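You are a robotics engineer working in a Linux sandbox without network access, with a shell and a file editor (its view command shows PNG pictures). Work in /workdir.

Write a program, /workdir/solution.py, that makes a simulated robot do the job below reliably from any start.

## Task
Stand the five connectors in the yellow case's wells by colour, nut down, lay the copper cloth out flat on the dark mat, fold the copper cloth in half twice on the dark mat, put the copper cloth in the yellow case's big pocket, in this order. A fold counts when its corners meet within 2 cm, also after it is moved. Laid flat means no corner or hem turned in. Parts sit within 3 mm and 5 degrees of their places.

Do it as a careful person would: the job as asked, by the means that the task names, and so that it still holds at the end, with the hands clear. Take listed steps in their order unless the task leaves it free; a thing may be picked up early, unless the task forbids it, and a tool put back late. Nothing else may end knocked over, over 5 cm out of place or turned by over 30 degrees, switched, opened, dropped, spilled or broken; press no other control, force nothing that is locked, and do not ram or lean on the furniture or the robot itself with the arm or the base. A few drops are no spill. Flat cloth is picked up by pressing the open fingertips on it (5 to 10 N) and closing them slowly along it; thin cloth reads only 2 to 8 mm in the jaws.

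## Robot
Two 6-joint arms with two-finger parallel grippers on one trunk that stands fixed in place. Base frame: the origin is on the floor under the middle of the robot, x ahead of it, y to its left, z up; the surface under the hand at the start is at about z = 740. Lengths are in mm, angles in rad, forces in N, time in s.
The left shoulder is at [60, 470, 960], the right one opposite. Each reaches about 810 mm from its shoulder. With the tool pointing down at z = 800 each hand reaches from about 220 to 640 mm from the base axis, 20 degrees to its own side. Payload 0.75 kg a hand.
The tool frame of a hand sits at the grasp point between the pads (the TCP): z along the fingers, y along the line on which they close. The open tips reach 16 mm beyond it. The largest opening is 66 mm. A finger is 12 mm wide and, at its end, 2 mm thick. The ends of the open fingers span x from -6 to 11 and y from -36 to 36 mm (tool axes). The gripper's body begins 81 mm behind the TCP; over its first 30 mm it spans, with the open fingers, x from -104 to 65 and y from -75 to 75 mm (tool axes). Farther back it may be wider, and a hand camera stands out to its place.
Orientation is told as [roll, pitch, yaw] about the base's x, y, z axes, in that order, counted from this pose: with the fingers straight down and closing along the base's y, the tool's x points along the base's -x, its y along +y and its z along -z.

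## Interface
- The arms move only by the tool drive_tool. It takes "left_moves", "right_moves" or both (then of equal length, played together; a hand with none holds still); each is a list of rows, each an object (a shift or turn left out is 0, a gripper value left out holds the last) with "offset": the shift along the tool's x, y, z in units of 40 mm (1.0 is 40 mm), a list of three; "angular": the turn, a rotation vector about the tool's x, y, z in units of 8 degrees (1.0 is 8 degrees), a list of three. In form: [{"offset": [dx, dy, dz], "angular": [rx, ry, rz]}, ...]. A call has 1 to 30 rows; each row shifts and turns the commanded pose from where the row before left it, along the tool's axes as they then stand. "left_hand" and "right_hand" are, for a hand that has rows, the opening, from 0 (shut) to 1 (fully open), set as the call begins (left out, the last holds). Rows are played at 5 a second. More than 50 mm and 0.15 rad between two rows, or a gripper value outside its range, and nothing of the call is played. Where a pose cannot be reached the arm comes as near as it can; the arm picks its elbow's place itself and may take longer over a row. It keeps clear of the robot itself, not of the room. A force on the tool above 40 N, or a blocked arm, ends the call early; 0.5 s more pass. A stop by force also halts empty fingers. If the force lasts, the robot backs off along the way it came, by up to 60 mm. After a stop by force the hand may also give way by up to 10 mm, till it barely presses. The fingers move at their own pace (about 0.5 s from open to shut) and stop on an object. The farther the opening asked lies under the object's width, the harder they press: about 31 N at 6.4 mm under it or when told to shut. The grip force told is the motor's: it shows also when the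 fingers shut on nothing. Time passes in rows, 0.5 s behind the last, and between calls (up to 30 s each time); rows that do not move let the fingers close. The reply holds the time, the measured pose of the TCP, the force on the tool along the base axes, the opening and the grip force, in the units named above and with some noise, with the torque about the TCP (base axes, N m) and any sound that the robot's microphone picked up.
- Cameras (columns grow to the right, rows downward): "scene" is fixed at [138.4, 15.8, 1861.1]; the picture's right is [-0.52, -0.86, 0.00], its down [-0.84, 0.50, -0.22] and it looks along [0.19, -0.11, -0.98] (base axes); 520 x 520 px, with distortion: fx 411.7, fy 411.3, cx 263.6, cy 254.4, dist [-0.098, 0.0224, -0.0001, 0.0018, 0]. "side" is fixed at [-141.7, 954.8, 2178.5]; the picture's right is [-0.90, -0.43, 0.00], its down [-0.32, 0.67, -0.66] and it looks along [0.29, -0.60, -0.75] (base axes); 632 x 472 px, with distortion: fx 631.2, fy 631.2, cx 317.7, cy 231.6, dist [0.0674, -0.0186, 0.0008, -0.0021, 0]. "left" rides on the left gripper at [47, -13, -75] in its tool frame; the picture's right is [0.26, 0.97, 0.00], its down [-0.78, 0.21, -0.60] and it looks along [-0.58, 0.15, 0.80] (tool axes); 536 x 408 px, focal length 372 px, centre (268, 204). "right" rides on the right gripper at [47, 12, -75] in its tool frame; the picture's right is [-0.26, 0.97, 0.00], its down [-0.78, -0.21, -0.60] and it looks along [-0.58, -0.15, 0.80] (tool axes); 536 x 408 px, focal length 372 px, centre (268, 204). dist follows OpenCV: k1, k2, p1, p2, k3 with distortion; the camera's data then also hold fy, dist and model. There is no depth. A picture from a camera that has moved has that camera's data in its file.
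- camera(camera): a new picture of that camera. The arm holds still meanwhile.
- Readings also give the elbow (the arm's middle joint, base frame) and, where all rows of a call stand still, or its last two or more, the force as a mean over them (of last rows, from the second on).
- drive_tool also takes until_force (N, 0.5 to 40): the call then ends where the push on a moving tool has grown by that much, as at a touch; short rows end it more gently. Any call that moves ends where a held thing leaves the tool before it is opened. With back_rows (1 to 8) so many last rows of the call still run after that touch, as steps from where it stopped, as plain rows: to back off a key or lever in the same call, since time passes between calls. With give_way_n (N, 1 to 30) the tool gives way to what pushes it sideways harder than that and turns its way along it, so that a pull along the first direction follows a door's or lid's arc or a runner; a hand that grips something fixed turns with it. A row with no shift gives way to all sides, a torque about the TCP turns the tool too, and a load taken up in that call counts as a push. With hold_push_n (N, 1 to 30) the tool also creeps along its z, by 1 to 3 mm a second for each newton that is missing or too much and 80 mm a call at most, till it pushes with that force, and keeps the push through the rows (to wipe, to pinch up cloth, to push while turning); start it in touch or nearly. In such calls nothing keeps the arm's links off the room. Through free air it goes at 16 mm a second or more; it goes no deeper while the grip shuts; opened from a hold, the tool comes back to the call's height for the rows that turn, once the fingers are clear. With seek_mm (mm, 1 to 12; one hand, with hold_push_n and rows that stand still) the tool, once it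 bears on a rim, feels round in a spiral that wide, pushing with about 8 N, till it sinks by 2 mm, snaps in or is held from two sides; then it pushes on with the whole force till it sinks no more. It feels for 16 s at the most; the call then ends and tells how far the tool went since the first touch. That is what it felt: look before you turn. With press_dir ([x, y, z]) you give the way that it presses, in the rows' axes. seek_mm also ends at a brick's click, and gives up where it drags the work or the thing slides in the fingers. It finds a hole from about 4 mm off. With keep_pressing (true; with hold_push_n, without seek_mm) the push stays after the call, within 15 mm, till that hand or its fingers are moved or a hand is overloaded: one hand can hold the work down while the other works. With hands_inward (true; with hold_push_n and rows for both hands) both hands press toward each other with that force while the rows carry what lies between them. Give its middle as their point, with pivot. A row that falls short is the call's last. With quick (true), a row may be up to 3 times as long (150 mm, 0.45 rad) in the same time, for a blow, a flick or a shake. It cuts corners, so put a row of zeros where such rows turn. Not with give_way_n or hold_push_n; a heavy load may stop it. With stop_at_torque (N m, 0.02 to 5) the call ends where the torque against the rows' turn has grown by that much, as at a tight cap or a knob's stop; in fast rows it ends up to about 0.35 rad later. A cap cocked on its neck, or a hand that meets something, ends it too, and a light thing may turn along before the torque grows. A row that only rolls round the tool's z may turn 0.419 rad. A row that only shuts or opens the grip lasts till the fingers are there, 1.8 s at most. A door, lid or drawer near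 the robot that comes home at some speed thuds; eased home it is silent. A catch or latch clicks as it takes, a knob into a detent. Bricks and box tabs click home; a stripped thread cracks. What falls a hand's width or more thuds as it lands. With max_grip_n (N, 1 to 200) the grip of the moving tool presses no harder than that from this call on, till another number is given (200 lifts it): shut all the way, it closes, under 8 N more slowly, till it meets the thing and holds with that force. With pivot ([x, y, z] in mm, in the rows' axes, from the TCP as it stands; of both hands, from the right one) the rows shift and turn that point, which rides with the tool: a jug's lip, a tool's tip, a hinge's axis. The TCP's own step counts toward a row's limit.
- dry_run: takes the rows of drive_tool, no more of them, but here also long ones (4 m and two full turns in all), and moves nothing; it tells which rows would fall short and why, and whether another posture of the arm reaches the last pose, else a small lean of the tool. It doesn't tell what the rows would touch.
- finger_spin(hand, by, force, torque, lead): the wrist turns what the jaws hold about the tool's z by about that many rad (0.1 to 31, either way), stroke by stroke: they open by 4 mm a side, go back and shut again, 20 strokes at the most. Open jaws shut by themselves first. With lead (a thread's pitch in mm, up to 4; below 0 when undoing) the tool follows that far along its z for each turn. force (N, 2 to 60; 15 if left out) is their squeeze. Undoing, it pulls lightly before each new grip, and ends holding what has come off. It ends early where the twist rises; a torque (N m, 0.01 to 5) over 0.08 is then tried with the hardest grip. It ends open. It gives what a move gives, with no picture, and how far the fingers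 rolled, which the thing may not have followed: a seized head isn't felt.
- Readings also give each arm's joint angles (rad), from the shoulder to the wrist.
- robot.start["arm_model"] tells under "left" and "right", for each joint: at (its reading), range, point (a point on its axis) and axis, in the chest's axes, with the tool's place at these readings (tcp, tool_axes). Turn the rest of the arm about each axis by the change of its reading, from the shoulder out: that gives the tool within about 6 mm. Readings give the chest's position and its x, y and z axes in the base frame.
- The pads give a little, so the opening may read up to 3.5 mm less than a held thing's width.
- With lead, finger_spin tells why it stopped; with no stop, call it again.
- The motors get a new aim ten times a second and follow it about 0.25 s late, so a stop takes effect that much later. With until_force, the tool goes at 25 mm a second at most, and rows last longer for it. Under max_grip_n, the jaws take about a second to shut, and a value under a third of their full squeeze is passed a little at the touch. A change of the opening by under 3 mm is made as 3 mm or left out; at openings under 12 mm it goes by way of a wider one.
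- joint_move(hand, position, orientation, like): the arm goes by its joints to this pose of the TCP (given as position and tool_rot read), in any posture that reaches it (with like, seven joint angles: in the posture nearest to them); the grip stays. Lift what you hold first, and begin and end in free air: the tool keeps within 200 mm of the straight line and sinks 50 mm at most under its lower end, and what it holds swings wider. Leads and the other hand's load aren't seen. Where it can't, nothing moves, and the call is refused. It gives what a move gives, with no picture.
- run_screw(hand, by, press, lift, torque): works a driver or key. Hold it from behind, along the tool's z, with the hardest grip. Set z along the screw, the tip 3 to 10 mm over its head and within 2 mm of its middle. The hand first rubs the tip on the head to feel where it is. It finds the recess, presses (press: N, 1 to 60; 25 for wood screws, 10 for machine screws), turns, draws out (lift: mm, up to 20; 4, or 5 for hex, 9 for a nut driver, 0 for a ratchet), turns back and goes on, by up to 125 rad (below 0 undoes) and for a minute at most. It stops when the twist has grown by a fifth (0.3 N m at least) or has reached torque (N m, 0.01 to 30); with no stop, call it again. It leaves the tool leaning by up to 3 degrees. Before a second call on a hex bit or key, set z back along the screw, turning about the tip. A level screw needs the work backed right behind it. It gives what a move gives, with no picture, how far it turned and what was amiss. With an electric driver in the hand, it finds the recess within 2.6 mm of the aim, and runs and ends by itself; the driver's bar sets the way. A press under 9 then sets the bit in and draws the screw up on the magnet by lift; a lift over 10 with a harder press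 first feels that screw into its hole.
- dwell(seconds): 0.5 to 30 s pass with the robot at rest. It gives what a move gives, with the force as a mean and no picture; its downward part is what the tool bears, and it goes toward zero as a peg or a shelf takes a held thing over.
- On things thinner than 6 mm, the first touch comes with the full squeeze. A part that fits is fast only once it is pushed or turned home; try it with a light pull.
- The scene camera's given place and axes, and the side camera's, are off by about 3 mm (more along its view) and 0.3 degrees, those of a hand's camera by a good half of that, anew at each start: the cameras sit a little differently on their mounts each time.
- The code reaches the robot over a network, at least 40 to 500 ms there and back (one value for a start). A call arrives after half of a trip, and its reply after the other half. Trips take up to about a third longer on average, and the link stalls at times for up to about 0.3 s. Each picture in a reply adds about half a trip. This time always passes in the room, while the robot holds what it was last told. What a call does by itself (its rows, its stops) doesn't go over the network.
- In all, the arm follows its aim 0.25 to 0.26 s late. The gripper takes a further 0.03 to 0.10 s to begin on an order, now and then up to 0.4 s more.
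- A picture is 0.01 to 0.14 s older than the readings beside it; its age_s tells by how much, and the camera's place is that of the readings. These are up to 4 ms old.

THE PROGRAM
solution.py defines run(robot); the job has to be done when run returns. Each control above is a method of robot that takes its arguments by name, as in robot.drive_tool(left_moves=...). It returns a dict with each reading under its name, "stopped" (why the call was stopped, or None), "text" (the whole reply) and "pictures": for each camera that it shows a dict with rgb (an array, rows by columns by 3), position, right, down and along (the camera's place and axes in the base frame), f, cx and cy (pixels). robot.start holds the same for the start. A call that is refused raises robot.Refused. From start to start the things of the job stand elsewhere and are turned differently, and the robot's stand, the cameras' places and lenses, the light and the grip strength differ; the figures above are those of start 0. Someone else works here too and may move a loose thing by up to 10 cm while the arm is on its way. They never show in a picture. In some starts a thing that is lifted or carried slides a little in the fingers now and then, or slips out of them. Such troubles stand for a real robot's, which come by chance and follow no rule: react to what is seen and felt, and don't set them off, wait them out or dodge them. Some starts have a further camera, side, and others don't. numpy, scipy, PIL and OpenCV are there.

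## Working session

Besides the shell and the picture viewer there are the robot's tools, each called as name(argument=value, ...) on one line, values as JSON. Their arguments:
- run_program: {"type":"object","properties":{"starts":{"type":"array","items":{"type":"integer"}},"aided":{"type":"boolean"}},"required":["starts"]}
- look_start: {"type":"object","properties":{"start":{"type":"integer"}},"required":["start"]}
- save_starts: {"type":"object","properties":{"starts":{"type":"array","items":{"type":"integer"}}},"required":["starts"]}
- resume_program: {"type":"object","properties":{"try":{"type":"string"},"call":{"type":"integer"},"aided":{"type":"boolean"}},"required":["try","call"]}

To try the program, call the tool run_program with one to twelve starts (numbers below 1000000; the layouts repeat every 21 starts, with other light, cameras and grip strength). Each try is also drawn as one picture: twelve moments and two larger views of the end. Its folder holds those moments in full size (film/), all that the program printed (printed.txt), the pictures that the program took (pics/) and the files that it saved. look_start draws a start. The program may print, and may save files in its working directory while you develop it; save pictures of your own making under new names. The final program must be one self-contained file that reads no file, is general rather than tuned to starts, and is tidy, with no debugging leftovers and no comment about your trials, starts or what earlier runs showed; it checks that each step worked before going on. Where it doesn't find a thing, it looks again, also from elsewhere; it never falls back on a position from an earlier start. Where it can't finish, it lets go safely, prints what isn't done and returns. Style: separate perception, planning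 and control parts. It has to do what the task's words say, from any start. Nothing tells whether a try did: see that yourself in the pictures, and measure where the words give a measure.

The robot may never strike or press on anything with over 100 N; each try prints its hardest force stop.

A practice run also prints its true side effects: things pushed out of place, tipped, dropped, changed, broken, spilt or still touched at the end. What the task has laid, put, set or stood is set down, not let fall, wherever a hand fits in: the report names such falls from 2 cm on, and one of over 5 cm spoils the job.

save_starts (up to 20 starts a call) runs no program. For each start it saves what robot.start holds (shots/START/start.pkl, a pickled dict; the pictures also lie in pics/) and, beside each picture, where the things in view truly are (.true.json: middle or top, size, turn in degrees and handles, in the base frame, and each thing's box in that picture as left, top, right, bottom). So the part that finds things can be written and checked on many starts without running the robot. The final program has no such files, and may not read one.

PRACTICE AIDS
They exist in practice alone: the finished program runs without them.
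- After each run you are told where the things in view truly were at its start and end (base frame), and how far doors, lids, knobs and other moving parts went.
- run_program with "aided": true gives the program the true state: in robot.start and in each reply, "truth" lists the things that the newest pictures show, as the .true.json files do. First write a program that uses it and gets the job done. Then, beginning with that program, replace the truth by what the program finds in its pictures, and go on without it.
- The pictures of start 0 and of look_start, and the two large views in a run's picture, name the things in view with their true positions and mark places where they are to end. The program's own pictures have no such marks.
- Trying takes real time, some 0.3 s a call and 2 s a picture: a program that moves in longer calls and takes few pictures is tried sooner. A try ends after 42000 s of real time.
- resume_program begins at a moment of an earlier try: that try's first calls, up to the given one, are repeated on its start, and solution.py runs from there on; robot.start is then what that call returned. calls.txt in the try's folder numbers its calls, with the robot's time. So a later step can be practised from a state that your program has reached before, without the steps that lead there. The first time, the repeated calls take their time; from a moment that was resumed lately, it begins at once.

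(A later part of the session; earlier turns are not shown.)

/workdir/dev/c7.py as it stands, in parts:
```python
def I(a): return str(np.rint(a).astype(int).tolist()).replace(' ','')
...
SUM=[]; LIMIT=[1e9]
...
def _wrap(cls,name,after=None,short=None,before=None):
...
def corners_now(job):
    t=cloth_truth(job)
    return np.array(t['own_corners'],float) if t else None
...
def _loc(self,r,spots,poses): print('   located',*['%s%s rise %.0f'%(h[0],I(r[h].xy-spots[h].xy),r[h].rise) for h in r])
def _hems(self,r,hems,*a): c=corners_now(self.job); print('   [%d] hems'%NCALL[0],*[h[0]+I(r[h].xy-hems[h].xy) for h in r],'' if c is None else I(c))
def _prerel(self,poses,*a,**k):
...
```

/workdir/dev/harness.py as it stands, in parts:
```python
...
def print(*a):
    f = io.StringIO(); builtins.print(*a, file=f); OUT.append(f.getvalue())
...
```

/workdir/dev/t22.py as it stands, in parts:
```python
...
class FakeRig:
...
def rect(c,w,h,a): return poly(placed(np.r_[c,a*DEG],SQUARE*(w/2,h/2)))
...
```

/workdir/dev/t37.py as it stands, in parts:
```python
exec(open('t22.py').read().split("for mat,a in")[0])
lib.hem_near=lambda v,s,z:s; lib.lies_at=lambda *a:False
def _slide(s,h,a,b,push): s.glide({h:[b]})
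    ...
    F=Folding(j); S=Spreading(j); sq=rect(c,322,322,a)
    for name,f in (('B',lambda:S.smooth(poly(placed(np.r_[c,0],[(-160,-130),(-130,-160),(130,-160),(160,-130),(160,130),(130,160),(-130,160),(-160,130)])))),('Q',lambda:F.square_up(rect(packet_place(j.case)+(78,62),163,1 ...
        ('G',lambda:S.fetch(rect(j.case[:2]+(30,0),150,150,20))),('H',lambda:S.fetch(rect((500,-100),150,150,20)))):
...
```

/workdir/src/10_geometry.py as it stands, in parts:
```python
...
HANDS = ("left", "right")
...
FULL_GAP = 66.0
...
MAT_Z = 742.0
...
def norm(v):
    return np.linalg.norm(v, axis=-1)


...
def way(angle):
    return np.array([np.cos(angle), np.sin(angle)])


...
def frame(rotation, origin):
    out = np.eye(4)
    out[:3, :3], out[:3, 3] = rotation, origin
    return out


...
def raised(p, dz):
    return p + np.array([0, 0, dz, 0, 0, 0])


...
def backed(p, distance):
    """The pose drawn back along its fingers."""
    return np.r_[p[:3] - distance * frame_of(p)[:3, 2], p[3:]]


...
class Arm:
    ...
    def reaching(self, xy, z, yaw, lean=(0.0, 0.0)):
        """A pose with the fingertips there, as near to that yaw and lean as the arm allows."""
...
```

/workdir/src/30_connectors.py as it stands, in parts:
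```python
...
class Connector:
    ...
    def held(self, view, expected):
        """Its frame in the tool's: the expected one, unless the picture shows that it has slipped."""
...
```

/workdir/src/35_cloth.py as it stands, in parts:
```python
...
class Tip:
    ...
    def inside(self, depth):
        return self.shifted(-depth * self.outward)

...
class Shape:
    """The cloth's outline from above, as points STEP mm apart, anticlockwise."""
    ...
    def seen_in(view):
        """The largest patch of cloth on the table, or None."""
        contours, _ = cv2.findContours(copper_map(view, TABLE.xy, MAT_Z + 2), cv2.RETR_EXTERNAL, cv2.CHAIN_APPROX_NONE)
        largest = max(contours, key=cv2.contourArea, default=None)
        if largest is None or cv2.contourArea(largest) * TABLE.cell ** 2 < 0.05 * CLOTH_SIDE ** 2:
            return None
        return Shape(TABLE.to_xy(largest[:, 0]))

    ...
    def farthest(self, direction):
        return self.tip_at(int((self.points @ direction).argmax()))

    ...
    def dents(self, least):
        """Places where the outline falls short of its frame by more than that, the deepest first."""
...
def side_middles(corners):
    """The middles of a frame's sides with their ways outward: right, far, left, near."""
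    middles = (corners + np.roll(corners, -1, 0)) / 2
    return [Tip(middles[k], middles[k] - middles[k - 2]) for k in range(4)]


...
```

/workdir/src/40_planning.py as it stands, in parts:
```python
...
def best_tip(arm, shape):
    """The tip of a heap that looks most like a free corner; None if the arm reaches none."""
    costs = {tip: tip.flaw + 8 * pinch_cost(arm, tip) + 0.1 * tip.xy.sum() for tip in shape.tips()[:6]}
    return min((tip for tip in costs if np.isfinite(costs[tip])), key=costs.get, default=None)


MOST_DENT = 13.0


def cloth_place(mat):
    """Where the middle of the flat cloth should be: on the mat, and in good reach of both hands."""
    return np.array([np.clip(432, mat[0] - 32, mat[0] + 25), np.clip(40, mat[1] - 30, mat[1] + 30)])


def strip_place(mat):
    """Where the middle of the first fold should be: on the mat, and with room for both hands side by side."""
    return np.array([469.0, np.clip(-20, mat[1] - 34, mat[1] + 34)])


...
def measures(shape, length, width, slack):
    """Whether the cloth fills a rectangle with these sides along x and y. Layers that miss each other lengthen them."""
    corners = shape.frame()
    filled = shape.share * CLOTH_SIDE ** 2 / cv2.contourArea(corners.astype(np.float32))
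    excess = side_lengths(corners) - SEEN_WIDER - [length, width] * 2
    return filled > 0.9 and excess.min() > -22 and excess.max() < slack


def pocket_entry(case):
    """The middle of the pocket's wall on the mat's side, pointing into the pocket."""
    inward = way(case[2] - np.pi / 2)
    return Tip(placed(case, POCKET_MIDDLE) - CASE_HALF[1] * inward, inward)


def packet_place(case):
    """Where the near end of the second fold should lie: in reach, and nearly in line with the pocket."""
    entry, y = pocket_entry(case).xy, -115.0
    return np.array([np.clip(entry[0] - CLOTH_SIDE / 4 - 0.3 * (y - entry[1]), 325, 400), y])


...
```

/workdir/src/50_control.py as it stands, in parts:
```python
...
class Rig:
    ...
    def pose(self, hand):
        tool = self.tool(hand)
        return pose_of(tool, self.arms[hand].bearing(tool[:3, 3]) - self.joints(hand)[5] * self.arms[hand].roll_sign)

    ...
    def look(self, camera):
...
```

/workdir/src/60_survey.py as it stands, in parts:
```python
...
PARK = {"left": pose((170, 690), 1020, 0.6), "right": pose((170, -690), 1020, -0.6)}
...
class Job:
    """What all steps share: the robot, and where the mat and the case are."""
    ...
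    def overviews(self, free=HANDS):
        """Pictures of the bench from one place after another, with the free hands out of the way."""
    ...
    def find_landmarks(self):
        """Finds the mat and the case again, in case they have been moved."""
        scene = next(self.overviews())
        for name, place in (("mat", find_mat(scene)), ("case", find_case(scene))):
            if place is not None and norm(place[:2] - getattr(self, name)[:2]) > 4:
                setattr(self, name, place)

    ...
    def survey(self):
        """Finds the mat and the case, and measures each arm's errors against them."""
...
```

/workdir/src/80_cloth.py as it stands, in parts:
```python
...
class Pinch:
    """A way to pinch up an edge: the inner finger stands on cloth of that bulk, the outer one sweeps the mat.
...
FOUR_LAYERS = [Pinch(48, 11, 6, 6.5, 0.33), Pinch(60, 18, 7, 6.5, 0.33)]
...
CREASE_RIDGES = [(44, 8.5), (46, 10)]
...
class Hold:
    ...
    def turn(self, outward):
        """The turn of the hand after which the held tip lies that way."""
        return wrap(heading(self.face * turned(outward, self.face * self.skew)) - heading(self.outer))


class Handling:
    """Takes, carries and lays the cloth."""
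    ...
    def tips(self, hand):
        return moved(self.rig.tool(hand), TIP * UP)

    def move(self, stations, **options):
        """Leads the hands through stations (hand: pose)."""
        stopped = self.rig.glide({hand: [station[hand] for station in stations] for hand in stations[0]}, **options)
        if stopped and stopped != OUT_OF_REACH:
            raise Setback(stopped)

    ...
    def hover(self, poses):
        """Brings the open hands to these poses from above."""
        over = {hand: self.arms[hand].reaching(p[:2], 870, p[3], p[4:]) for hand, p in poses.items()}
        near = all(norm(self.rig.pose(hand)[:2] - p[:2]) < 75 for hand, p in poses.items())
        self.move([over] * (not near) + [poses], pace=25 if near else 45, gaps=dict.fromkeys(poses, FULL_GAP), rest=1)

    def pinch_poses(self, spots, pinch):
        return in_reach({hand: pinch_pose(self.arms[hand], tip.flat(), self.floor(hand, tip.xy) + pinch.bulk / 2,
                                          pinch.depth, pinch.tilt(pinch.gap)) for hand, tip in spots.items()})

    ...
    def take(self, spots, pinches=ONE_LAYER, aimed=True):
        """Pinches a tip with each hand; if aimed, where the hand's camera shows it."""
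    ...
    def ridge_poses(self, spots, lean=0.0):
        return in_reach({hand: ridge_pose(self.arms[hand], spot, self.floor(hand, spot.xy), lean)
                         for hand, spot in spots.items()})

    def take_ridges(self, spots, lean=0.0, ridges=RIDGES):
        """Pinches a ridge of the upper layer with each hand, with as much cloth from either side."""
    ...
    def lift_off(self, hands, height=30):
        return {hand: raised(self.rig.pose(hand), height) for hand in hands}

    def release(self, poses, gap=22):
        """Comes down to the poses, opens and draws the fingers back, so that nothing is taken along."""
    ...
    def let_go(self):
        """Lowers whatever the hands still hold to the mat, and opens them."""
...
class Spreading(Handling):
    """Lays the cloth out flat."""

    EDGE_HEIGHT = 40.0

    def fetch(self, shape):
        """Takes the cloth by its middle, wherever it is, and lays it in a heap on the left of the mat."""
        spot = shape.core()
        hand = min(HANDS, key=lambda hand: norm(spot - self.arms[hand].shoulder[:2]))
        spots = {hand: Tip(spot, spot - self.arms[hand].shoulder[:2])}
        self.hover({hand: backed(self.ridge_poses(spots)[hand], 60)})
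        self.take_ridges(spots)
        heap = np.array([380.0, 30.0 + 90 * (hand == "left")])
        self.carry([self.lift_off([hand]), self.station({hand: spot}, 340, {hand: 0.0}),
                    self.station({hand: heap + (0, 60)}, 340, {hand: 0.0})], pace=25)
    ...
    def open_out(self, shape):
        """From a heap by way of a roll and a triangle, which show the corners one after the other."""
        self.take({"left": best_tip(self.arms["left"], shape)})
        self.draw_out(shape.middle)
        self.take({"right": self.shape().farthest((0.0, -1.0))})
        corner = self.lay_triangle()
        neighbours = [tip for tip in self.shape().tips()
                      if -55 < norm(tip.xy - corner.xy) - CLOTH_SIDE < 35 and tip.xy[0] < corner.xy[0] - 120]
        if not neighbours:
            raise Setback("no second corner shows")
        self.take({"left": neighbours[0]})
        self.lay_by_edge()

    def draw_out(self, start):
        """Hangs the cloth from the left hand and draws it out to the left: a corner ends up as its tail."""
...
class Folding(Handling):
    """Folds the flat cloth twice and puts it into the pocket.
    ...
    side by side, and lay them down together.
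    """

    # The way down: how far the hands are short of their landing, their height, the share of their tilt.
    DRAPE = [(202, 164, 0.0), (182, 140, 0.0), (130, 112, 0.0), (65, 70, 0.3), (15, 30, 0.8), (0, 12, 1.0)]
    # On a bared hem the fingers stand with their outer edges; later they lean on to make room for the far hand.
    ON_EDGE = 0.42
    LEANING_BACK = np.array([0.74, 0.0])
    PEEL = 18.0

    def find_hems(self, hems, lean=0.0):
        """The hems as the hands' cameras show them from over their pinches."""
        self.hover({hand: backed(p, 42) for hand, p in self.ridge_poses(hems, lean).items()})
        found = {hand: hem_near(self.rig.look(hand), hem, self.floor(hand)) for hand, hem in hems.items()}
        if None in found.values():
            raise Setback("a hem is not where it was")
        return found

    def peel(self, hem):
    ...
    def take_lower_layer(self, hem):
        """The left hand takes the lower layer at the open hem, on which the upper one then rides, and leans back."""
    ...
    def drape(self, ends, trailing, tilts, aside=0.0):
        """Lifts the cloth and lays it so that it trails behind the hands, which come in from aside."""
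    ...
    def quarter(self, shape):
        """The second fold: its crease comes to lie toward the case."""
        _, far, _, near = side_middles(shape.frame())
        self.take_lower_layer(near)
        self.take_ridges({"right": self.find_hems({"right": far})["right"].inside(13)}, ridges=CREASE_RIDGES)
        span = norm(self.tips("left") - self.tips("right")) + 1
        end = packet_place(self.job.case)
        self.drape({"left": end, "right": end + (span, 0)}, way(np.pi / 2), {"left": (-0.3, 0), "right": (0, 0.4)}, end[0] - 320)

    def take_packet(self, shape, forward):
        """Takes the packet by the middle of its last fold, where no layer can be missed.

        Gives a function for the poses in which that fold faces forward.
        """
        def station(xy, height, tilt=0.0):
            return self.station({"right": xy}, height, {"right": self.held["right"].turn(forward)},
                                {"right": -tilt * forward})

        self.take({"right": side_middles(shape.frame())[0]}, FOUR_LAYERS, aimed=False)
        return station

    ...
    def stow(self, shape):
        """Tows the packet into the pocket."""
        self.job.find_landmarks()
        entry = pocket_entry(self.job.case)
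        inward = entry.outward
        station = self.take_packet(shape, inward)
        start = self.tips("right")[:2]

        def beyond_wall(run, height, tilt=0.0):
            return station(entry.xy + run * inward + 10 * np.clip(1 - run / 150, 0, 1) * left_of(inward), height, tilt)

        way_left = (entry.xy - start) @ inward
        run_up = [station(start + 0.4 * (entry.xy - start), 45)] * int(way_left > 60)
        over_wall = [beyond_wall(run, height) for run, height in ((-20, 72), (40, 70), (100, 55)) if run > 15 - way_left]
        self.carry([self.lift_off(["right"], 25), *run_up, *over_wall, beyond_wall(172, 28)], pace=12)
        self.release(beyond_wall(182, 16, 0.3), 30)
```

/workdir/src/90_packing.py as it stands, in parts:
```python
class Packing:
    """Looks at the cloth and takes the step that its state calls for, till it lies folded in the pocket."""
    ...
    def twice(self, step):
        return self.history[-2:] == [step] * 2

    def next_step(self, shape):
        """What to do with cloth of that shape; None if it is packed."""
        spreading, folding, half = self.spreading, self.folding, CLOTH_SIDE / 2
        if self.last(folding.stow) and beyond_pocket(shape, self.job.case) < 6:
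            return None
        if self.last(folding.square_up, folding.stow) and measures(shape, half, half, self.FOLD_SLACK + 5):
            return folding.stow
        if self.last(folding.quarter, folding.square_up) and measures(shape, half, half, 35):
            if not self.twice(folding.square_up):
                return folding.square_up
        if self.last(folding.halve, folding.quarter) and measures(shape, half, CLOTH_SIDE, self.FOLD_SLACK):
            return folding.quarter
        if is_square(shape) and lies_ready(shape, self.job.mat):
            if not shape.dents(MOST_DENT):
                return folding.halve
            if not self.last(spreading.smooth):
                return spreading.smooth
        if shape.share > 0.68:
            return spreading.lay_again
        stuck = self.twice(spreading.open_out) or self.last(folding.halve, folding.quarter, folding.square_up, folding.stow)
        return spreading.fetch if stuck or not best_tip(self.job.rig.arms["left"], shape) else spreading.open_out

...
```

```bash
cd /workdir; cp -r src old/src_059; cd dev; cat > t58.py <<'EOF'
exec(open('t37.py').read().split("for mat,a in")[0])
for y,run,lt,rt in ((-115,202,(-.3,0),.4),(-60,202,(-.3,.45),.6),(-60,180,(-.2,.5),.6),(-45,175,(-.2,.55),.6),(-75,190,(-.1,.45),.6)):
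  for mat in ((430,-30),(480,20)):
    j=Job.__new__(Job); j.rig=FakeRig(); j.mat=np.r_[mat,0.]; j.case=j.rig.case=j.mat+(5,-345,0); j.touch=np.array([2.,2.])
    F=Folding(j); j.rig.P=dict(PARK); sh=rect(strip_place(j.mat)-(68,0),163,324,0)
    _,far,_,near=side_middles(sh.frame()); F.take_lower_layer(near); F.take_ridges({"right":F.find_hems({"right":far})["right"].inside(13)},ridges=CREASE_RIDGES)
    j.rig.log=[]; span=norm(F.tips('left')-F.tips('right'))+1; end=np.array([325.,y])
    F.DRAPE=[(run,164,0.),(run-20,140,0.),(min(130,run-60),112,0.3),(60,70,.7),(15,30,1.),(0,12,1.)]
    try: F.drape({"left":end,"right":end+(span,0)},way(np.pi/2),{"left":lt,"right":(0,rt)},5)
    except Setback as e: print('SETBACK',e)
    print(y,run,mat)
    if mat[0]==430:
        for l in j.rig.log[2:11]: print('    ',str(l).replace(' ',''))
EOF
python3 t58.py
```

```text
Traceback (most recent call last):
  File "/workdir/dev/t58.py", line 1, in <module>
    exec(open('t37.py').read().split("for mat,a in")[0])
    ~~~~^^^^^^^^^^^^^^^^^^^^^^^^^^^^^^^^^^^^^^^^^^^^^^^^
  File "<string>", line 1
    exec(open('t22.py').read().split("
                                     ^
SyntaxError: unterminated string literal (detected at line 1)
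```

```bash
cd /workdir/dev; sed -i '1s/.*/exec(open("t37.py").read().split("\\nfor mat,a in")[0])/' t58.py; python3 t58.py
```

```text
-115 202 (430, -30)
     ((42,(5,9)),0,5,184,{'l':([320,87,163],[0,42,0]),'r':([468,87,163],[0,25,22])})
     ((42,(5,9)),0,1,160,{'l':([321,67,139],[0,42,0]),'r':([469,67,139],[0,22,18])})
     ((43,(5,9)),0,2,142,{'l':([325,15,111],[0,37,0]),'r':([473,15,111],[0,12,11])})
     ((46,(5,7)),0,6,112,{'l':([325,-55,69],[0,30,0]),'r':([473,-55,69],[0,9,16])})
     ((45,(5,2)),0,4,79,{'l':([325,-100,29],[0,26,-2]),'r':([473,-100,29],[0,9,23])})
     ((45,(5,2)),0,1,69,{'l':([325,-115,23],[0,28,-6]),'r':([473,-115,23],[0,9,23])})
     ((51,(5,2)),0,0,62,{'l':([325,-115,16],[0,28,-6]),'r':([473,-115,16],[0,9,23])})
     ((51,(5,2)),0,0,57,{'l':([325,-115,11],[0,28,-6]),'r':([473,-115,11],[0,9,23])})
     ((51,(5,2)),0,1,62,{'l':([325,-111,51],[0,28,-6]),'r':([473,-131,48],[0,9,23])})
-115 202 (480, 20)
-60 202 (430, -30)
     ((44,(5,9)),0,7,184,{'l':([320,142,163],[0,42,0]),'r':([468,142,163],[0,31,34])})
     ((49,(5,9)),0,1,160,{'l':([321,122,139],[0,42,0]),'r':([469,122,139],[0,28,28])})
     ((41,(5,9)),0,3,141,{'l':([325,70,111],[0,37,8]),'r':([473,70,111],[0,17,21])})
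     ((40,(5,7)),0,6,107,{'l':([325,0,69],[0,30,18]),'r':([473,0,69],[0,9,24])})
     ((41,(5,7)),0,5,62,{'l':([325,-45,29],[0,31,15]),'r':([473,-45,29],[0,9,34])})
     ((52,(5,7)),0,1,56,{'l':([325,-60,23],[0,34,9]),'r':([473,-60,23],[0,9,34])})
     ((62,(5,7)),0,0,49,{'l':([325,-60,16],[0,34,9]),'r':([473,-60,16],[0,9,34])})
     ((62,(5,7)),0,0,44,{'l':([325,-60,11],[0,34,9]),'r':([473,-60,11],[0,9,34])})
     ((63,(5,7)),0,1,48,{'l':([325,-66,50],[0,34,9]),'r':([474,-82,44],[0,9,34])})
-60 202 (480, 20)
-60 180 (430, -30)
     ((43,(5,9)),0,6,184,{'l':([321,120,163],[0,42,0]),'r':([469,120,163],[0,29,30])})
     ((44,(5,9)),0,1,160,{'l':([323,100,139],[0,42,0]),'r':([471,100,139],[0,26,24])})
     ((43,(5,9)),0,2,138,{'l':([325,60,111],[0,39,9]),'r':([473,60,111],[0,16,20])})
     ((47,(5,9)),0,6,100,{'l':([325,0,69],[0,34,20]),'r':([473,0,69],[0,9,24])})
     ((50,(5,7)),0,5,56,{'l':([325,-45,29],[0,38,15]),'r':([473,-45,29],[0,9,34])})
     ((66,(5,7)),0,1,46,{'l':([325,-60,23],[0,41,9]),'r':([473,-60,23],[0,9,34])})
     ((76,(5,7)),0,0,39,{'l':([325,-60,16],[0,41,9]),'r':([473,-60,16],[0,9,34])})
     ((76,(5,7)),0,0,34,{'l':([325,-60,11],[0,41,9]),'r':([473,-60,11],[0,9,34])})
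     ((77,(5,7)),0,1,39,{'l':([325,-66,50],[0,41,9]),'r':([474,-82,44],[0,9,34])})
-60 180 (480, 20)
-45 175 (430, -30)
     ((43,(5,9)),0,6,184,{'l':([322,130,163],[0,42,0]),'r':([470,130,163],[0,30,31])})
     ((46,(5,9)),0,1,160,{'l':([323,110,139],[0,42,0]),'r':([471,110,139],[0,27,27])})
     ((42,(5,9)),0,2,138,{'l':([325,70,111],[0,39,9]),'r':([473,70,111],[0,17,21])})
     ((45,(5,9)),0,5,99,{'l':([325,15,69],[0,34,22]),'r':([473,15,69],[0,9,24])})
     ((48,(5,7)),0,5,55,{'l':([325,-30,29],[0,37,19]),'r':([473,-30,29],[0,9,34])})
     ((61,(5,7)),0,1,46,{'l':([325,-45,23],[0,40,13]),'r':([473,-45,23],[0,9,34])})
     ((71,(5,7)),0,0,39,{'l':([325,-45,16],[0,40,13]),'r':([473,-45,16],[0,9,34])})
     ((71,(5,7)),0,0,34,{'l':([325,-45,11],[0,40,13]),'r':([473,-45,11],[0,9,34])})
     ((72,(5,7)),0,1,39,{'l':([326,-53,50],[0,40,13]),'r':([474,-67,44],[0,9,34])})
-45 175 (480, 20)
-75 190 (430, -30)
     ((43,(5,9)),0,6,184,{'l':([321,115,163],[0,42,0]),'r':([469,115,163],[0,28,28])})
     ((43,(5,9)),0,1,160,{'l':([322,95,139],[0,42,0]),'r':([470,95,139],[0,26,24])})
     ((43,(5,9)),0,2,135,{'l':([325,55,111],[0,41,8]),'r':([473,55,111],[0,15,18])})
     ((55,(5,9)),0,6,94,{'l':([325,-15,69],[0,38,18]),'r':([473,-15,69],[0,9,24])})
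     ((60,(5,7)),0,6,45,{'l':([325,-60,29],[0,44,10]),'r':([473,-60,29],[0,9,34])})
     ((82,(5,7)),0,1,39,{'l':([325,-75,23],[0,45,4]),'r':([473,-75,23],[0,9,34])})
     ((88,(5,7)),0,0,32,{'l':([325,-75,16],[0,45,4]),'r':([473,-75,16],[0,9,34])})
     ((88,(5,7)),0,0,27,{'l':([325,-75,11],[0,45,4]),'r':([473,-75,11],[0,9,34])})
     ((89,(5,7)),0,1,32,{'l':([325,-78,51],[0,45,4]),'r':([474,-97,44],[0,9,34])})
-75 190 (480, 20)
```

```bash
cd /workdir/runs; for r in 058_* 059_*; do grep -v 'text:' $r/log.txt | awk -v r=$r 'NR==1{m=$0} / SHAPE /{s=$0; f=""} /^      frame/{f=$0} / (LAY_AGAIN|SMOOTH) /{split(s,a," "); split(a[3],b,"/"); if (b[2]>0.95) {print substr(r,10), substr(m,1,20), $2, a[3], a[5]; print f}}' ; done | cut -c1-200
```

```text
64 mat [433.79 -31.46   LAY_AGAIN 1.001/0.96 [[302,-157,750],[607,-113,763],[589,197,747],[302,160,746]]
      frame [[300,-163],[627,-122],[601,194],[286,163]] [330,317,316,326] ['Tip([304,151],146,f21)', 'Tip([619,-112],-49,f13)', 'Tip([308,-156],-140,f10)']
69 mat [427.1  -30.43   LAY_AGAIN 0.997/0.96 [[306,-158,750],[294,144,743],[607,188,743],[612,-130,743]]
      frame [[301,-162],[617,-125],[612,187],[279,163]] [318,312,334,326] ['Tip([291,151],135,f18)', 'Tip([453,-130],-68,f17)', 'Tip([603,182],28,f9)']
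74 mat [429.84 -28.25   SMOOTH 1.023/0.97 [[261,-155,746],[584,-152,743],[585,167,747],[271,151,750]]
      frame [[265,-159],[589,-151],[590,172],[264,167]] [323,323,326,326] ['Tip([275,155],131,f16)']
74 mat [429.84 -28.25   LAY_AGAIN 1.023/0.99 [[259,-146,743],[582,-149,743],[576,172,747],[268,159,743]]
      frame [[264,-153],[586,-153],[580,176],[256,172]] [322,328,324,325] ['Tip([268,157],129,f18)']
74 mat [429.84 -28.25   SMOOTH 1.015/0.99 [[580,-160,743],[278,-148,755],[255,150,743],[574,152,748]]
      frame [[256,-158],[586,-161],[583,164],[258,156]] [330,325,325,314] ['Tip([274,-151],-157,f19)', 'Tip([575,154],49,f13)']
74 mat [429.84 -28.25   LAY_AGAIN 1.024/0.97 [[265,-160,743],[581,-140,743],[580,176,745],[264,145,749]]
      frame [[264,-160],[596,-141],[584,180],[258,162]] [333,321,326,322] ['Tip([270,151],134,f16)', 'Tip([586,-131],-45,f15)']
76 mat [426.09 -31.14   LAY_AGAIN 1.015/0.99 [[284,-151,754],[595,-125,758],[591,185,744],[271,158,743]]
      frame [[278,-156],[602,-137],[592,183],[266,164]] [325,320,327,321] ['Tip([594,-130],-37,f10)', 'Tip([272,157],126,f9)']
76 mat [426.09 -31.14   LAY_AGAIN 1.032/1.0 [[573,-182,743],[259,-158,743],[267,153,744],[586,130,760]]
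      frame [[248,-170],[571,-186],[589,136],[260,157]] [323,323,329,328] ['Tip([256,-162],-135,f11)', 'Tip([266,150],126,f9)']
77 mat [429.13 -84.18   LAY_AGAIN 1.017/0.99 [[262,-194,748],[271,122,760],[590,128,743],[582,-195,743]]
      frame [[258,-199],[585,-199],[595,122],[269,120]] [326,322,326,319] []
78 mat [429.4  -28.37   SMOOTH 1.006/0.98 [[580,155,743],[279,135,758],[262,-157,746],[575,-154,752]]
      frame [[268,-159],[586,-162],[586,161],[260,167]] [318,323,326,325] ['Tip([277,147],131,f26)', 'Tip([578,-152],-49,f13)', 'Tip([577,154],37,f11)']
78 mat [429.4  -28.37   LAY_AGAIN 1.020/1.0 [[575,158,743],[262,158,760],[258,-152,744],[573,-153,753]]
      frame [[266,-157],[583,-162],[582,159],[253,174]] [317,321,330,332] ['Tip([263,161],129,f16)', 'Tip([575,-153],-49,f11)', 'Tip([573,156],20,f10)']
81 mat [431.16  19.07   LAY_AGAIN 1.027/0.98 [[569,-112,749],[255,-103,755],[243,204,752],[564,211,743]]
      frame [[252,-117],[571,-113],[568,212],[238,210]] [319,325,330,327] ['Tip([246,202],133,f11)', 'Tip([259,-110],-138,f10)']
82 mat [428.54 -33.98   SMOOTH 1.025/0.98 [[575,-167,747],[273,-143,754],[263,156,757],[576,157,743]]
      frame [[251,-168],[576,-174],[579,153],[255,158]] [325,328,324,326] ['Tip([266,-157],-144,f18)', 'Tip([266,151],149,f13)']
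82 mat [428.54 -33.98   LAY_AGAIN 1.039/0.99 [[570,-170,746],[253,-158,759],[263,156,757],[575,156,743]]
      frame [[239,-170],[571,-175],[579,152],[258,158]] [332,328,320,329] ['Tip([252,-161],-144,f15)', 'Tip([267,152],141,f10)']
82 mat [428.54 -33.98   SMOOTH 1.033/1.0 [[271,-156,743],[590,-151,743],[586,173,743],[280,146,760]]
      frame [[264,-157],[595,-158],[592,169],[267,166]] [331,327,325,323] ['Tip([278,148],121,f21)', 'Tip([586,-152],-30,f10)']
```

```bash
cd /workdir; python3 - <<'EOF'
import re
def sub(f,a,b,n=1):
    s=open(f).read(); assert s.count(a)>=1,(f,a); open(f,'w').write(s.replace(a,b) if n==0 else s.replace(a,b,n))
C='src/80_cloth.py'
sub(C,'''        self.take({"left": best_tip(self.arms["left"], shape)})
        self.draw_out(shape.middle)
        self.take({"right": self.shape().farthest((0.0, -1.0))})
        corner''','''        tip = best_tip(self.arms["left"], shape)
        for tries_left in (2, 1, 0):
            self.take({"left": tip})
            self.draw_out(shape.middle)
            shape = self.shape()
            tip = shape.farthest((0.0, -1.0))
            if norm(tip.xy - self.tips("left")[:2]) > self.FULL_ROLL or not tries_left:
                break
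            self.release(self.station({"left": self.tips("left")[:2]}, self.LAY_HEIGHT, {"left": self.turn_of("left")}))
        self.take({"right": tip})
        corner''')
sub(C,'''    EDGE_HEIGHT = 40.0
''','''    EDGE_HEIGHT = 40.0
    # A roll is this long only if it hangs from a corner.
    FULL_ROLL = 365.0
''')
sub(C,'''self.release(self.station({"left": self.tips("left")[:2]}, self.LAY_HEIGHT, {"left": self.turn_of("left")}))''','''self.release({"left": raised(self.rig.pose("left"), MAT_Z + self.LAY_HEIGHT - self.tips("left")[2])})''')
sub(C,'''    def find_hems(self, hems, lean=0.0):
        """The hems as the hands' cameras show them from over their pinches."""
        self.hover({hand: backed(p, 42) for hand, p in self.ridge_poses(hems, lean).items()})''','''    def find_hems(self, hems, lean=0.0, pinch=None):
        """The hems as the hands' cameras show them from over their pinches."""
        poses = self.pinch_poses(hems, pinch) if pinch else self.ridge_poses(hems, lean)
        self.hover({hand: backed(p, 42) for hand, p in poses.items()})''')
sub(C,'''{"left": (-0.3, 0), "right": (0, 0.4)}''','''{"left": (-0.3, 0.3), "right": (0, 0.28)}''')
s=open(C).read(); i=s.index('    def take_packet(self')
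s=s[:i]+'''    def take_packet(self, shape, forward, pinches):
        """Takes the packet by the middle of its last fold, where no layer can be missed.

        Gives a function for the poses in which that fold faces forward.
        """
        def station(xy, height, tilt=0.0):
            return self.station({"right": xy}, height, {"right": self.held["right"].turn(forward)},
                                {"right": -tilt * forward})

        self.take(self.find_hems({"right": side_middles(shape.frame())[0]}, pinch=pinches[0]), pinches, aimed=False)
        return station

    def square_up(self, shape):
        """Tows the packet over the mat with its fold raised, so that its layers pull straight."""
        entry = pocket_entry(self.job.case)
        station = self.take_packet(shape, entry.outward, self.TOW_PINCHES)
        start = self.tips("right")[:2]
        end = start + np.clip((entry.inside(88).xy - start) * (0.3, 1), -150, 40)
        path = [station(start + share * (end - start), height) for share, height in ((0.3, 68), (0.65, 72))]
        self.carry([self.lift_off(["right"], 25), *path, station(end - 14 * entry.outward, 32, 0.2)], pace=12)
        self.release(station(end, 14, 0.3), 30)

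    def stow(self, shape):
        """Tows the packet into the pocket."""
        self.job.find_landmarks()
        entry = pocket_entry(self.job.case)
        inward = entry.outward
        station = self.take_packet(shape, inward, self.STOW_PINCHES)
'''+s[s.index('        start = self.tips("right")[:2]\n\n        def beyond_wall'):]
s=s.replace('''    PEEL = 18.0
''','''    PEEL = 18.0
    TOW_PINCHES = STOW_PINCHES = FOUR_LAYERS
''')
open(C,'w').write(s)
P='src/40_planning.py'
sub(P,'np.clip(40, mat[1] - 30, mat[1] + 30)','mat[1] + 19')
sub(P,'pocket_entry(case).xy, -115.0','pocket_entry(case).xy, -70.0')
sub(P,'0.3 * (y - entry[1]), 325, 400)','0.35 * (y - entry[1]), 325, 390)')
K='src/90_packing.py'
sub(K,'''        if self.last(folding.quarter, folding.square_up) and measures(shape, half, half, 35):
            if not self.twice(folding.square_up):
                return folding.square_up''','''        if self.last(folding.quarter, folding.square_up) and measures(shape, half, half, 35):
            if not self.twice(folding.square_up):
                return folding.square_up''')
sub(K,'''            if not shape.dents(MOST_DENT):''','''            if not shape.dents(MOST_CURL if self.last(spreading.smooth) else MOST_DENT):''')
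sub(P,'MOST_DENT = 13.0\n','MOST_DENT, MOST_CURL = 13.0, 19.0\n')
sub(K,'measures(shape, half, half, self.FOLD_SLACK + 5)','measures(shape, half, half, self.FOLD_SLACK + 15)')
sub(P,'filled > 0.9 and excess.min() > -22','filled > 0.88 and excess.min() > -32')
D='dev/c7.py'
sub(D,"def _hems(self,r,hems,*a):","def _hems(self,r,hems,*a,**k):")
s=open(D).read()
s+='''
_carry2=Handling.carry
def carry(self,stations,**k):
    if isinstance(self,Folding) and SUM[-1] in('FQ','W') and len(stations)>3:
        n=3 if SUM[-1]=='FQ' else len(stations)-2
        _carry2(self,stations[:n],**k); self.rig.look('scene'); c=corners_now(self.job); print('   [%d] towing'%NCALL[0],I(self.tips('right')-(0,0,744)),'' if c is None else I(c)); _carry2(self,stations[n:],**k)
    else: _carry2(self,stations,**k)
'''
open(D,'w').write(s)
EOF
cat > dev/e43.py <<'EOF'
def closeups(self,shape):
    last=[s for s in ['x']+SUM if s[0] in 'DSLBFWGx'][-1]
    if last not in('F2','FQ','W') or SUM[-3]=='!' or not .2<shape.share<.33: return
    F=shape.frame(); h='right' if last=='W' else 'left'; arm=self.arms[h]; d=way(-np.pi/4); z=828 if last=='W' else 812
    try:
        for xy,zz,yaw,lean in [(F[3]-8*d,z,-np.pi/4,-.22*d),(F[3]-50*d,z+25*(last=='W'),-np.pi/4,(0,0))]+[((F[2]+F[3])/2+(0,-8),z+20,-np.pi/2 if h=='left' else -1.3,(0,.2))]*(last=='FQ'):
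            self.move([{h:arm.reaching(xy,zz,yaw,lean)}],pace=45,rest=1,gaps={h:FULL_GAP}); self.rig.look(h)
        print('   [%d] closeup'%NCALL[0])
    except Setback as e: print('closeup',e)
_wrap(Handling,'shape',closeups)
def bite(b):
    g=48 if b>30 else 40
    return [Pinch(g,b-g/2,6,6.5,.33),Pinch(60,18,7,6.5,.33)]
def experiment(job):
    LIMIT[0]=600
    rng=np.random.default_rng(zlib.crc32(str([job.rig.readings[h+'_wrist_force'] for h in HANDS]).encode()))
    a,b=rng.choice([26,33]),rng.choice([17,24])
    Folding.TOW_PINCHES,Folding.STOW_PINCHES=bite(a),bite(b)
    SUM.append('b%d/%d:'%(a,b))
    try:
        job.survey(); print('mat',job.mat,'case',job.case)
        while True:
            P=Packing(job); SUM.append('END%d t%d|'%(P.run(),job.rig.readings['clock']))
            if job.rig.readings['clock']>480: break
            try: P.spreading.fetch(Shape.seen_in(next(job.overviews())))
            except Setback: P.spreading.let_go()
    except TimeUp: SUM.append('TIME')
    finally: builtins.print(*SUM,'t%d'%job.rig.readings['clock'])
EOF
cd dev; sed -i 's/lib.hem_near=lambda v,s,z:s/lib.hem_near=lambda v,s,z:s/; s/rect(packet_place(j.case)+(78,62),163,163,a))),\(('"'"'F1'"'"'\)/rect(packet_place(j.case)+(78,62),163,163,a))),\1/; s/F.stow(rect(packet_place(j.case)+(78,62),163,163,a))/F.stow(rect((packet_place(j.case)[0]+90,max(-190,j.case[1]+113+70)+80),163,163,a))/' t37.py; python3 t37.py Q48020 W48020 Q430-80 2>&1 | grep -E " (Q|W|F2|O|L) |SETB|^   |Error|line"
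```

```text
(430, -30) 0 Q room (673, (3, 2)) bad 0 jump 23 posts 63
(430, -30) 0 F2 room (36, (5, 7)) bad 0 jump 43 posts 44
(430, -30) 0 W room (774, (3, 2)) bad 0 jump 18 posts 61
(430, -30) 0 L room (50, (5, 5)) bad 0 jump 28 posts 69
(430, -30) 0 O room (132, (5, 7)) bad 0 jump 40 posts 47
(480, -80) 3 Q room (682, (3, 2)) bad 0 jump 22 posts 63
(480, -80) 3 F2 room (43, (5, 7)) bad 0 jump 41 posts 44
(480, -80) 3 W room (782, (3, 2)) bad 0 jump 18 posts 61
(480, -80) 3 L room (67, (5, 5)) bad 0 jump 26 posts 59
(480, -80) 3 O room (132, (5, 7)) bad 0 jump 40 posts 47
(480, 20) -3 Q room (678, (3, 2)) bad 0 jump 23 posts 63
     ((692,(3,2)),0,23,108,{'r':([460,-88,126],[-3,0,9])})
     ((694,(3,2)),0,1,107,{'r':([460,-85,45],[-3,0,9])})
     ((708,(3,2)),0,0,107,{'r':([460,-85,45],[-3,0,9])})
     ((708,(3,2)),0,0,101,{'r':([460,-83,33],[-3,0,9])})
     ((709,(3,2)),0,0,97,{'r':([460,-82,23],[-3,0,9])})
     ((711,(3,2)),0,0,89,{'r':([459,-79,15],[-3,0,9])})
     ((711,(3,2)),0,0,80,{'r':([459,-79,6],[-3,0,9])})
     ((714,(3,2)),0,0,75,{'r':([459,-79,1],[-3,0,9])})
     ((710,(3,2)),0,2,63,{'r':([461,-52,6],[-3,1,20])})
     ((702,(3,2)),0,0,66,{'r':([461,-52,31],[-3,1,20])})
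     ((678,(3,2)),0,4,97,{'r':([466,-74,67],[0,0,0])})
     ((681,(3,2)),0,1,142,{'r':([471,-99,71],[0,0,0])})
     ((706,(3,2)),0,3,99,{'r':([477,-110,31],[0,0,11])})
     ((746,(3,2)),0,1,84,{'r':([477,-124,25],[0,0,17])})
     ((768,(3,2)),0,0,81,{'r':([477,-124,18],[0,0,17])})
     ((769,(3,2)),0,0,76,{'r':([477,-124,13],[0,0,17])})
     ((771,(3,2)),0,1,81,{'r':([477,-136,52],[0,0,17])})
     ((765,(3,2)),0,0,99,{'r':([477,-136,82],[0,0,17])})
(480, 20) -3 F2 room (22, (5, 9)) bad 0 jump 40 posts 44
(480, 20) -3 W room (746, (3, 2)) bad 0 jump 20 posts 61
     ((746,(3,2)),0,20,106,{'r':([472,-142,126],[-3,0,9])})
     ((748,(3,2)),0,2,93,{'r':([472,-139,43],[-3,0,9])})
     ((761,(3,2)),0,0,93,{'r':([472,-139,43],[-3,0,9])})
     ((761,(3,2)),0,0,86,{'r':([472,-137,31],[-3,0,9])})
     ((763,(3,2)),0,0,81,{'r':([472,-136,21],[-3,0,9])})
     ((763,(3,2)),0,0,77,{'r':([471,-133,13],[-3,0,9])})
     ((764,(3,2)),0,0,73,{'r':([471,-133,4],[-3,0,9])})
     ((766,(3,2)),0,0,71,{'r':([471,-133,-1],[-3,0,9])})
     ((763,(3,2)),0,2,61,{'r':([473,-106,4],[-3,1,20])})
     ((756,(3,2)),0,0,65,{'r':([473,-106,29],[-3,1,20])})
     ((756,(3,2)),0,4,84,{'r':([490,-149,43],[0,0,0])})
     ((765,(3,2)),0,1,112,{'r':([526,-192,70],[0,0,0])})
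     ((812,(3,2)),0,2,119,{'r':([523,-252,68],[0,0,0])})
     ((866,(3,2)),0,1,105,{'r':([519,-312,53],[0,0,0])})
     ((925,(3,2)),0,1,76,{'r':([516,-384,26],[0,0,0])})
     ((992,(3,2)),0,3,71,{'r':([516,-394,26],[0,0,17])})
     ((999,),0,0,69,{'r':([516,-394,19],[0,0,17])})
     ((999,),0,0,67,{'r':([516,-394,14],[0,0,17])})
     ((999,),0,1,69,{'r':([516,-406,52],[0,0,17])})
     ((999,),0,1,89,{'r':([516,-406,82],[0,0,17])})
(480, 20) -3 L room (63, (5, 5)) bad 0 jump 26 posts 61
(480, 20) -3 O room (132, (5, 7)) bad 0 jump 40 posts 47
(430, 20) 0 Q room (662, (3, 2)) bad 0 jump 22 posts 63
(430, 20) 0 F2 room (31, (5, 8)) bad 0 jump 42 posts 44
(430, 20) 0 W room (731, (3, 2)) bad 0 jump 20 posts 61
(430, 20) 0 L room (55, (5, 5)) bad 0 jump 29 posts 61
(430, 20) 0 O room (130, (5, 7)) bad 0 jump 40 posts 47
(480, -30) 0 Q room (686, (3, 2)) bad 0 jump 22 posts 63
(480, -30) 0 F2 room (34, (5, 9)) bad 0 jump 41 posts 44
(480, -30) 0 W room (786, (3, 2)) bad 0 jump 18 posts 61
(480, -30) 0 L room (62, (5, 5)) bad 0 jump 26 posts 65
(480, -30) 0 O room (132, (5, 7)) bad 0 jump 40 posts 47
(430, -80) 0 Q room (674, (3, 2)) bad 0 jump 23 posts 63
     ((674,(3,2)),0,23,125,{'r':([403,-88,126],[0,0,9])})
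     ((675,(3,2)),0,1,118,{'r':([403,-85,45],[0,0,9])})
     ((690,(3,2)),0,0,118,{'r':([403,-85,45],[0,0,9])})
     ((690,(3,2)),0,0,106,{'r':([403,-83,33],[0,0,9])})
     ((692,(3,2)),0,0,97,{'r':([403,-82,23],[0,0,9])})
     ((693,(3,2)),0,0,89,{'r':([402,-79,15],[0,0,9])})
     ((693,(3,2)),0,0,80,{'r':([402,-79,6],[0,0,9])})
     ((696,(3,2)),0,0,75,{'r':([402,-79,1],[0,0,9])})
     ((692,(3,2)),0,2,63,{'r':([402,-53,6],[0,0,20])})
     ((684,(3,2)),0,0,66,{'r':([402,-53,31],[0,0,20])})
     ((681,(3,2)),0,4,97,{'r':([408,-98,67],[0,0,0])})
     ((687,(3,2)),0,1,148,{'r':([415,-150,71],[0,0,0])})
     ((739,(3,2)),0,3,102,{'r':([421,-189,31],[0,0,11])})
     ((801,(3,2)),0,2,86,{'r':([421,-203,25],[0,0,17])})
     ((824,(3,2)),0,0,81,{'r':([421,-203,18],[0,0,17])})
     ((825,(3,2)),0,0,76,{'r':([421,-203,13],[0,0,17])})
     ((827,(3,2)),0,1,81,{'r':([421,-214,52],[0,0,17])})
     ((822,(3,2)),0,1,99,{'r':([421,-214,82],[0,0,17])})
(430, -80) 0 F2 room (38, (5, 7)) bad 0 jump 43 posts 44
(430, -80) 0 W room (774, (3, 2)) bad 0 jump 18 posts 61
(430, -80) 0 L room (64, (5, 5)) bad 0 jump 28 posts 59
(430, -80) 0 O room (132, (5, 7)) bad 0 jump 40 posts 47
```

```bash
cd /workdir/dev; cat build.py; ls /workdir/src /workdir/runs | tail -30; wc -l /workdir/src/*.py
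```

```text
import sys,glob,pickle,base64,zlib
# build.py a.py,b.py [run call]...
src=''.join(open(f).read() for f in sorted(glob.glob('/workdir/src/*.py')))
if len(sys.argv)>1:
    st={}
    for run,c in zip(sys.argv[2::2],sys.argv[3::2]):
        st[run,int(c)]=base64.b64encode(zlib.compress(pickle.load(open(f'/workdir/runs/{run}/log.pkl','rb'))['check'][int(c)])).decode()
    src+=open('/workdir/dev/harness.py').read()+f'\nSTATES={st!r}\n'+''.join(open(f).read() for f in sys.argv[1].split(','))
compile(src,'solution.py','exec')
open('/workdir/solution.py','w').write(src)
058_start66
058_start67
058_start68
058_start69
058_start70
058_start71
059_start72
059_start73
059_start74
059_start75
059_start76
059_start77
059_start78
059_start79
059_start80
059_start81
059_start82
059_start83

/workdir/src:
10_geometry.py
20_vision.py
30_connectors.py
35_cloth.py
40_planning.py
50_control.py
60_survey.py
70_seating.py
80_cloth.py
90_packing.py
   274 /workdir/src/10_geometry.py
   395 /workdir/src/20_vision.py
   186 /workdir/src/30_connectors.py
   191 /workdir/src/35_cloth.py
   180 /workdir/src/40_planning.py
   142 /workdir/src/50_control.py
    98 /workdir/src/60_survey.py
   271 /workdir/src/70_seating.py
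   510 /workdir/src/80_cloth.py
    74 /workdir/src/90_packing.py
  2321 total
```

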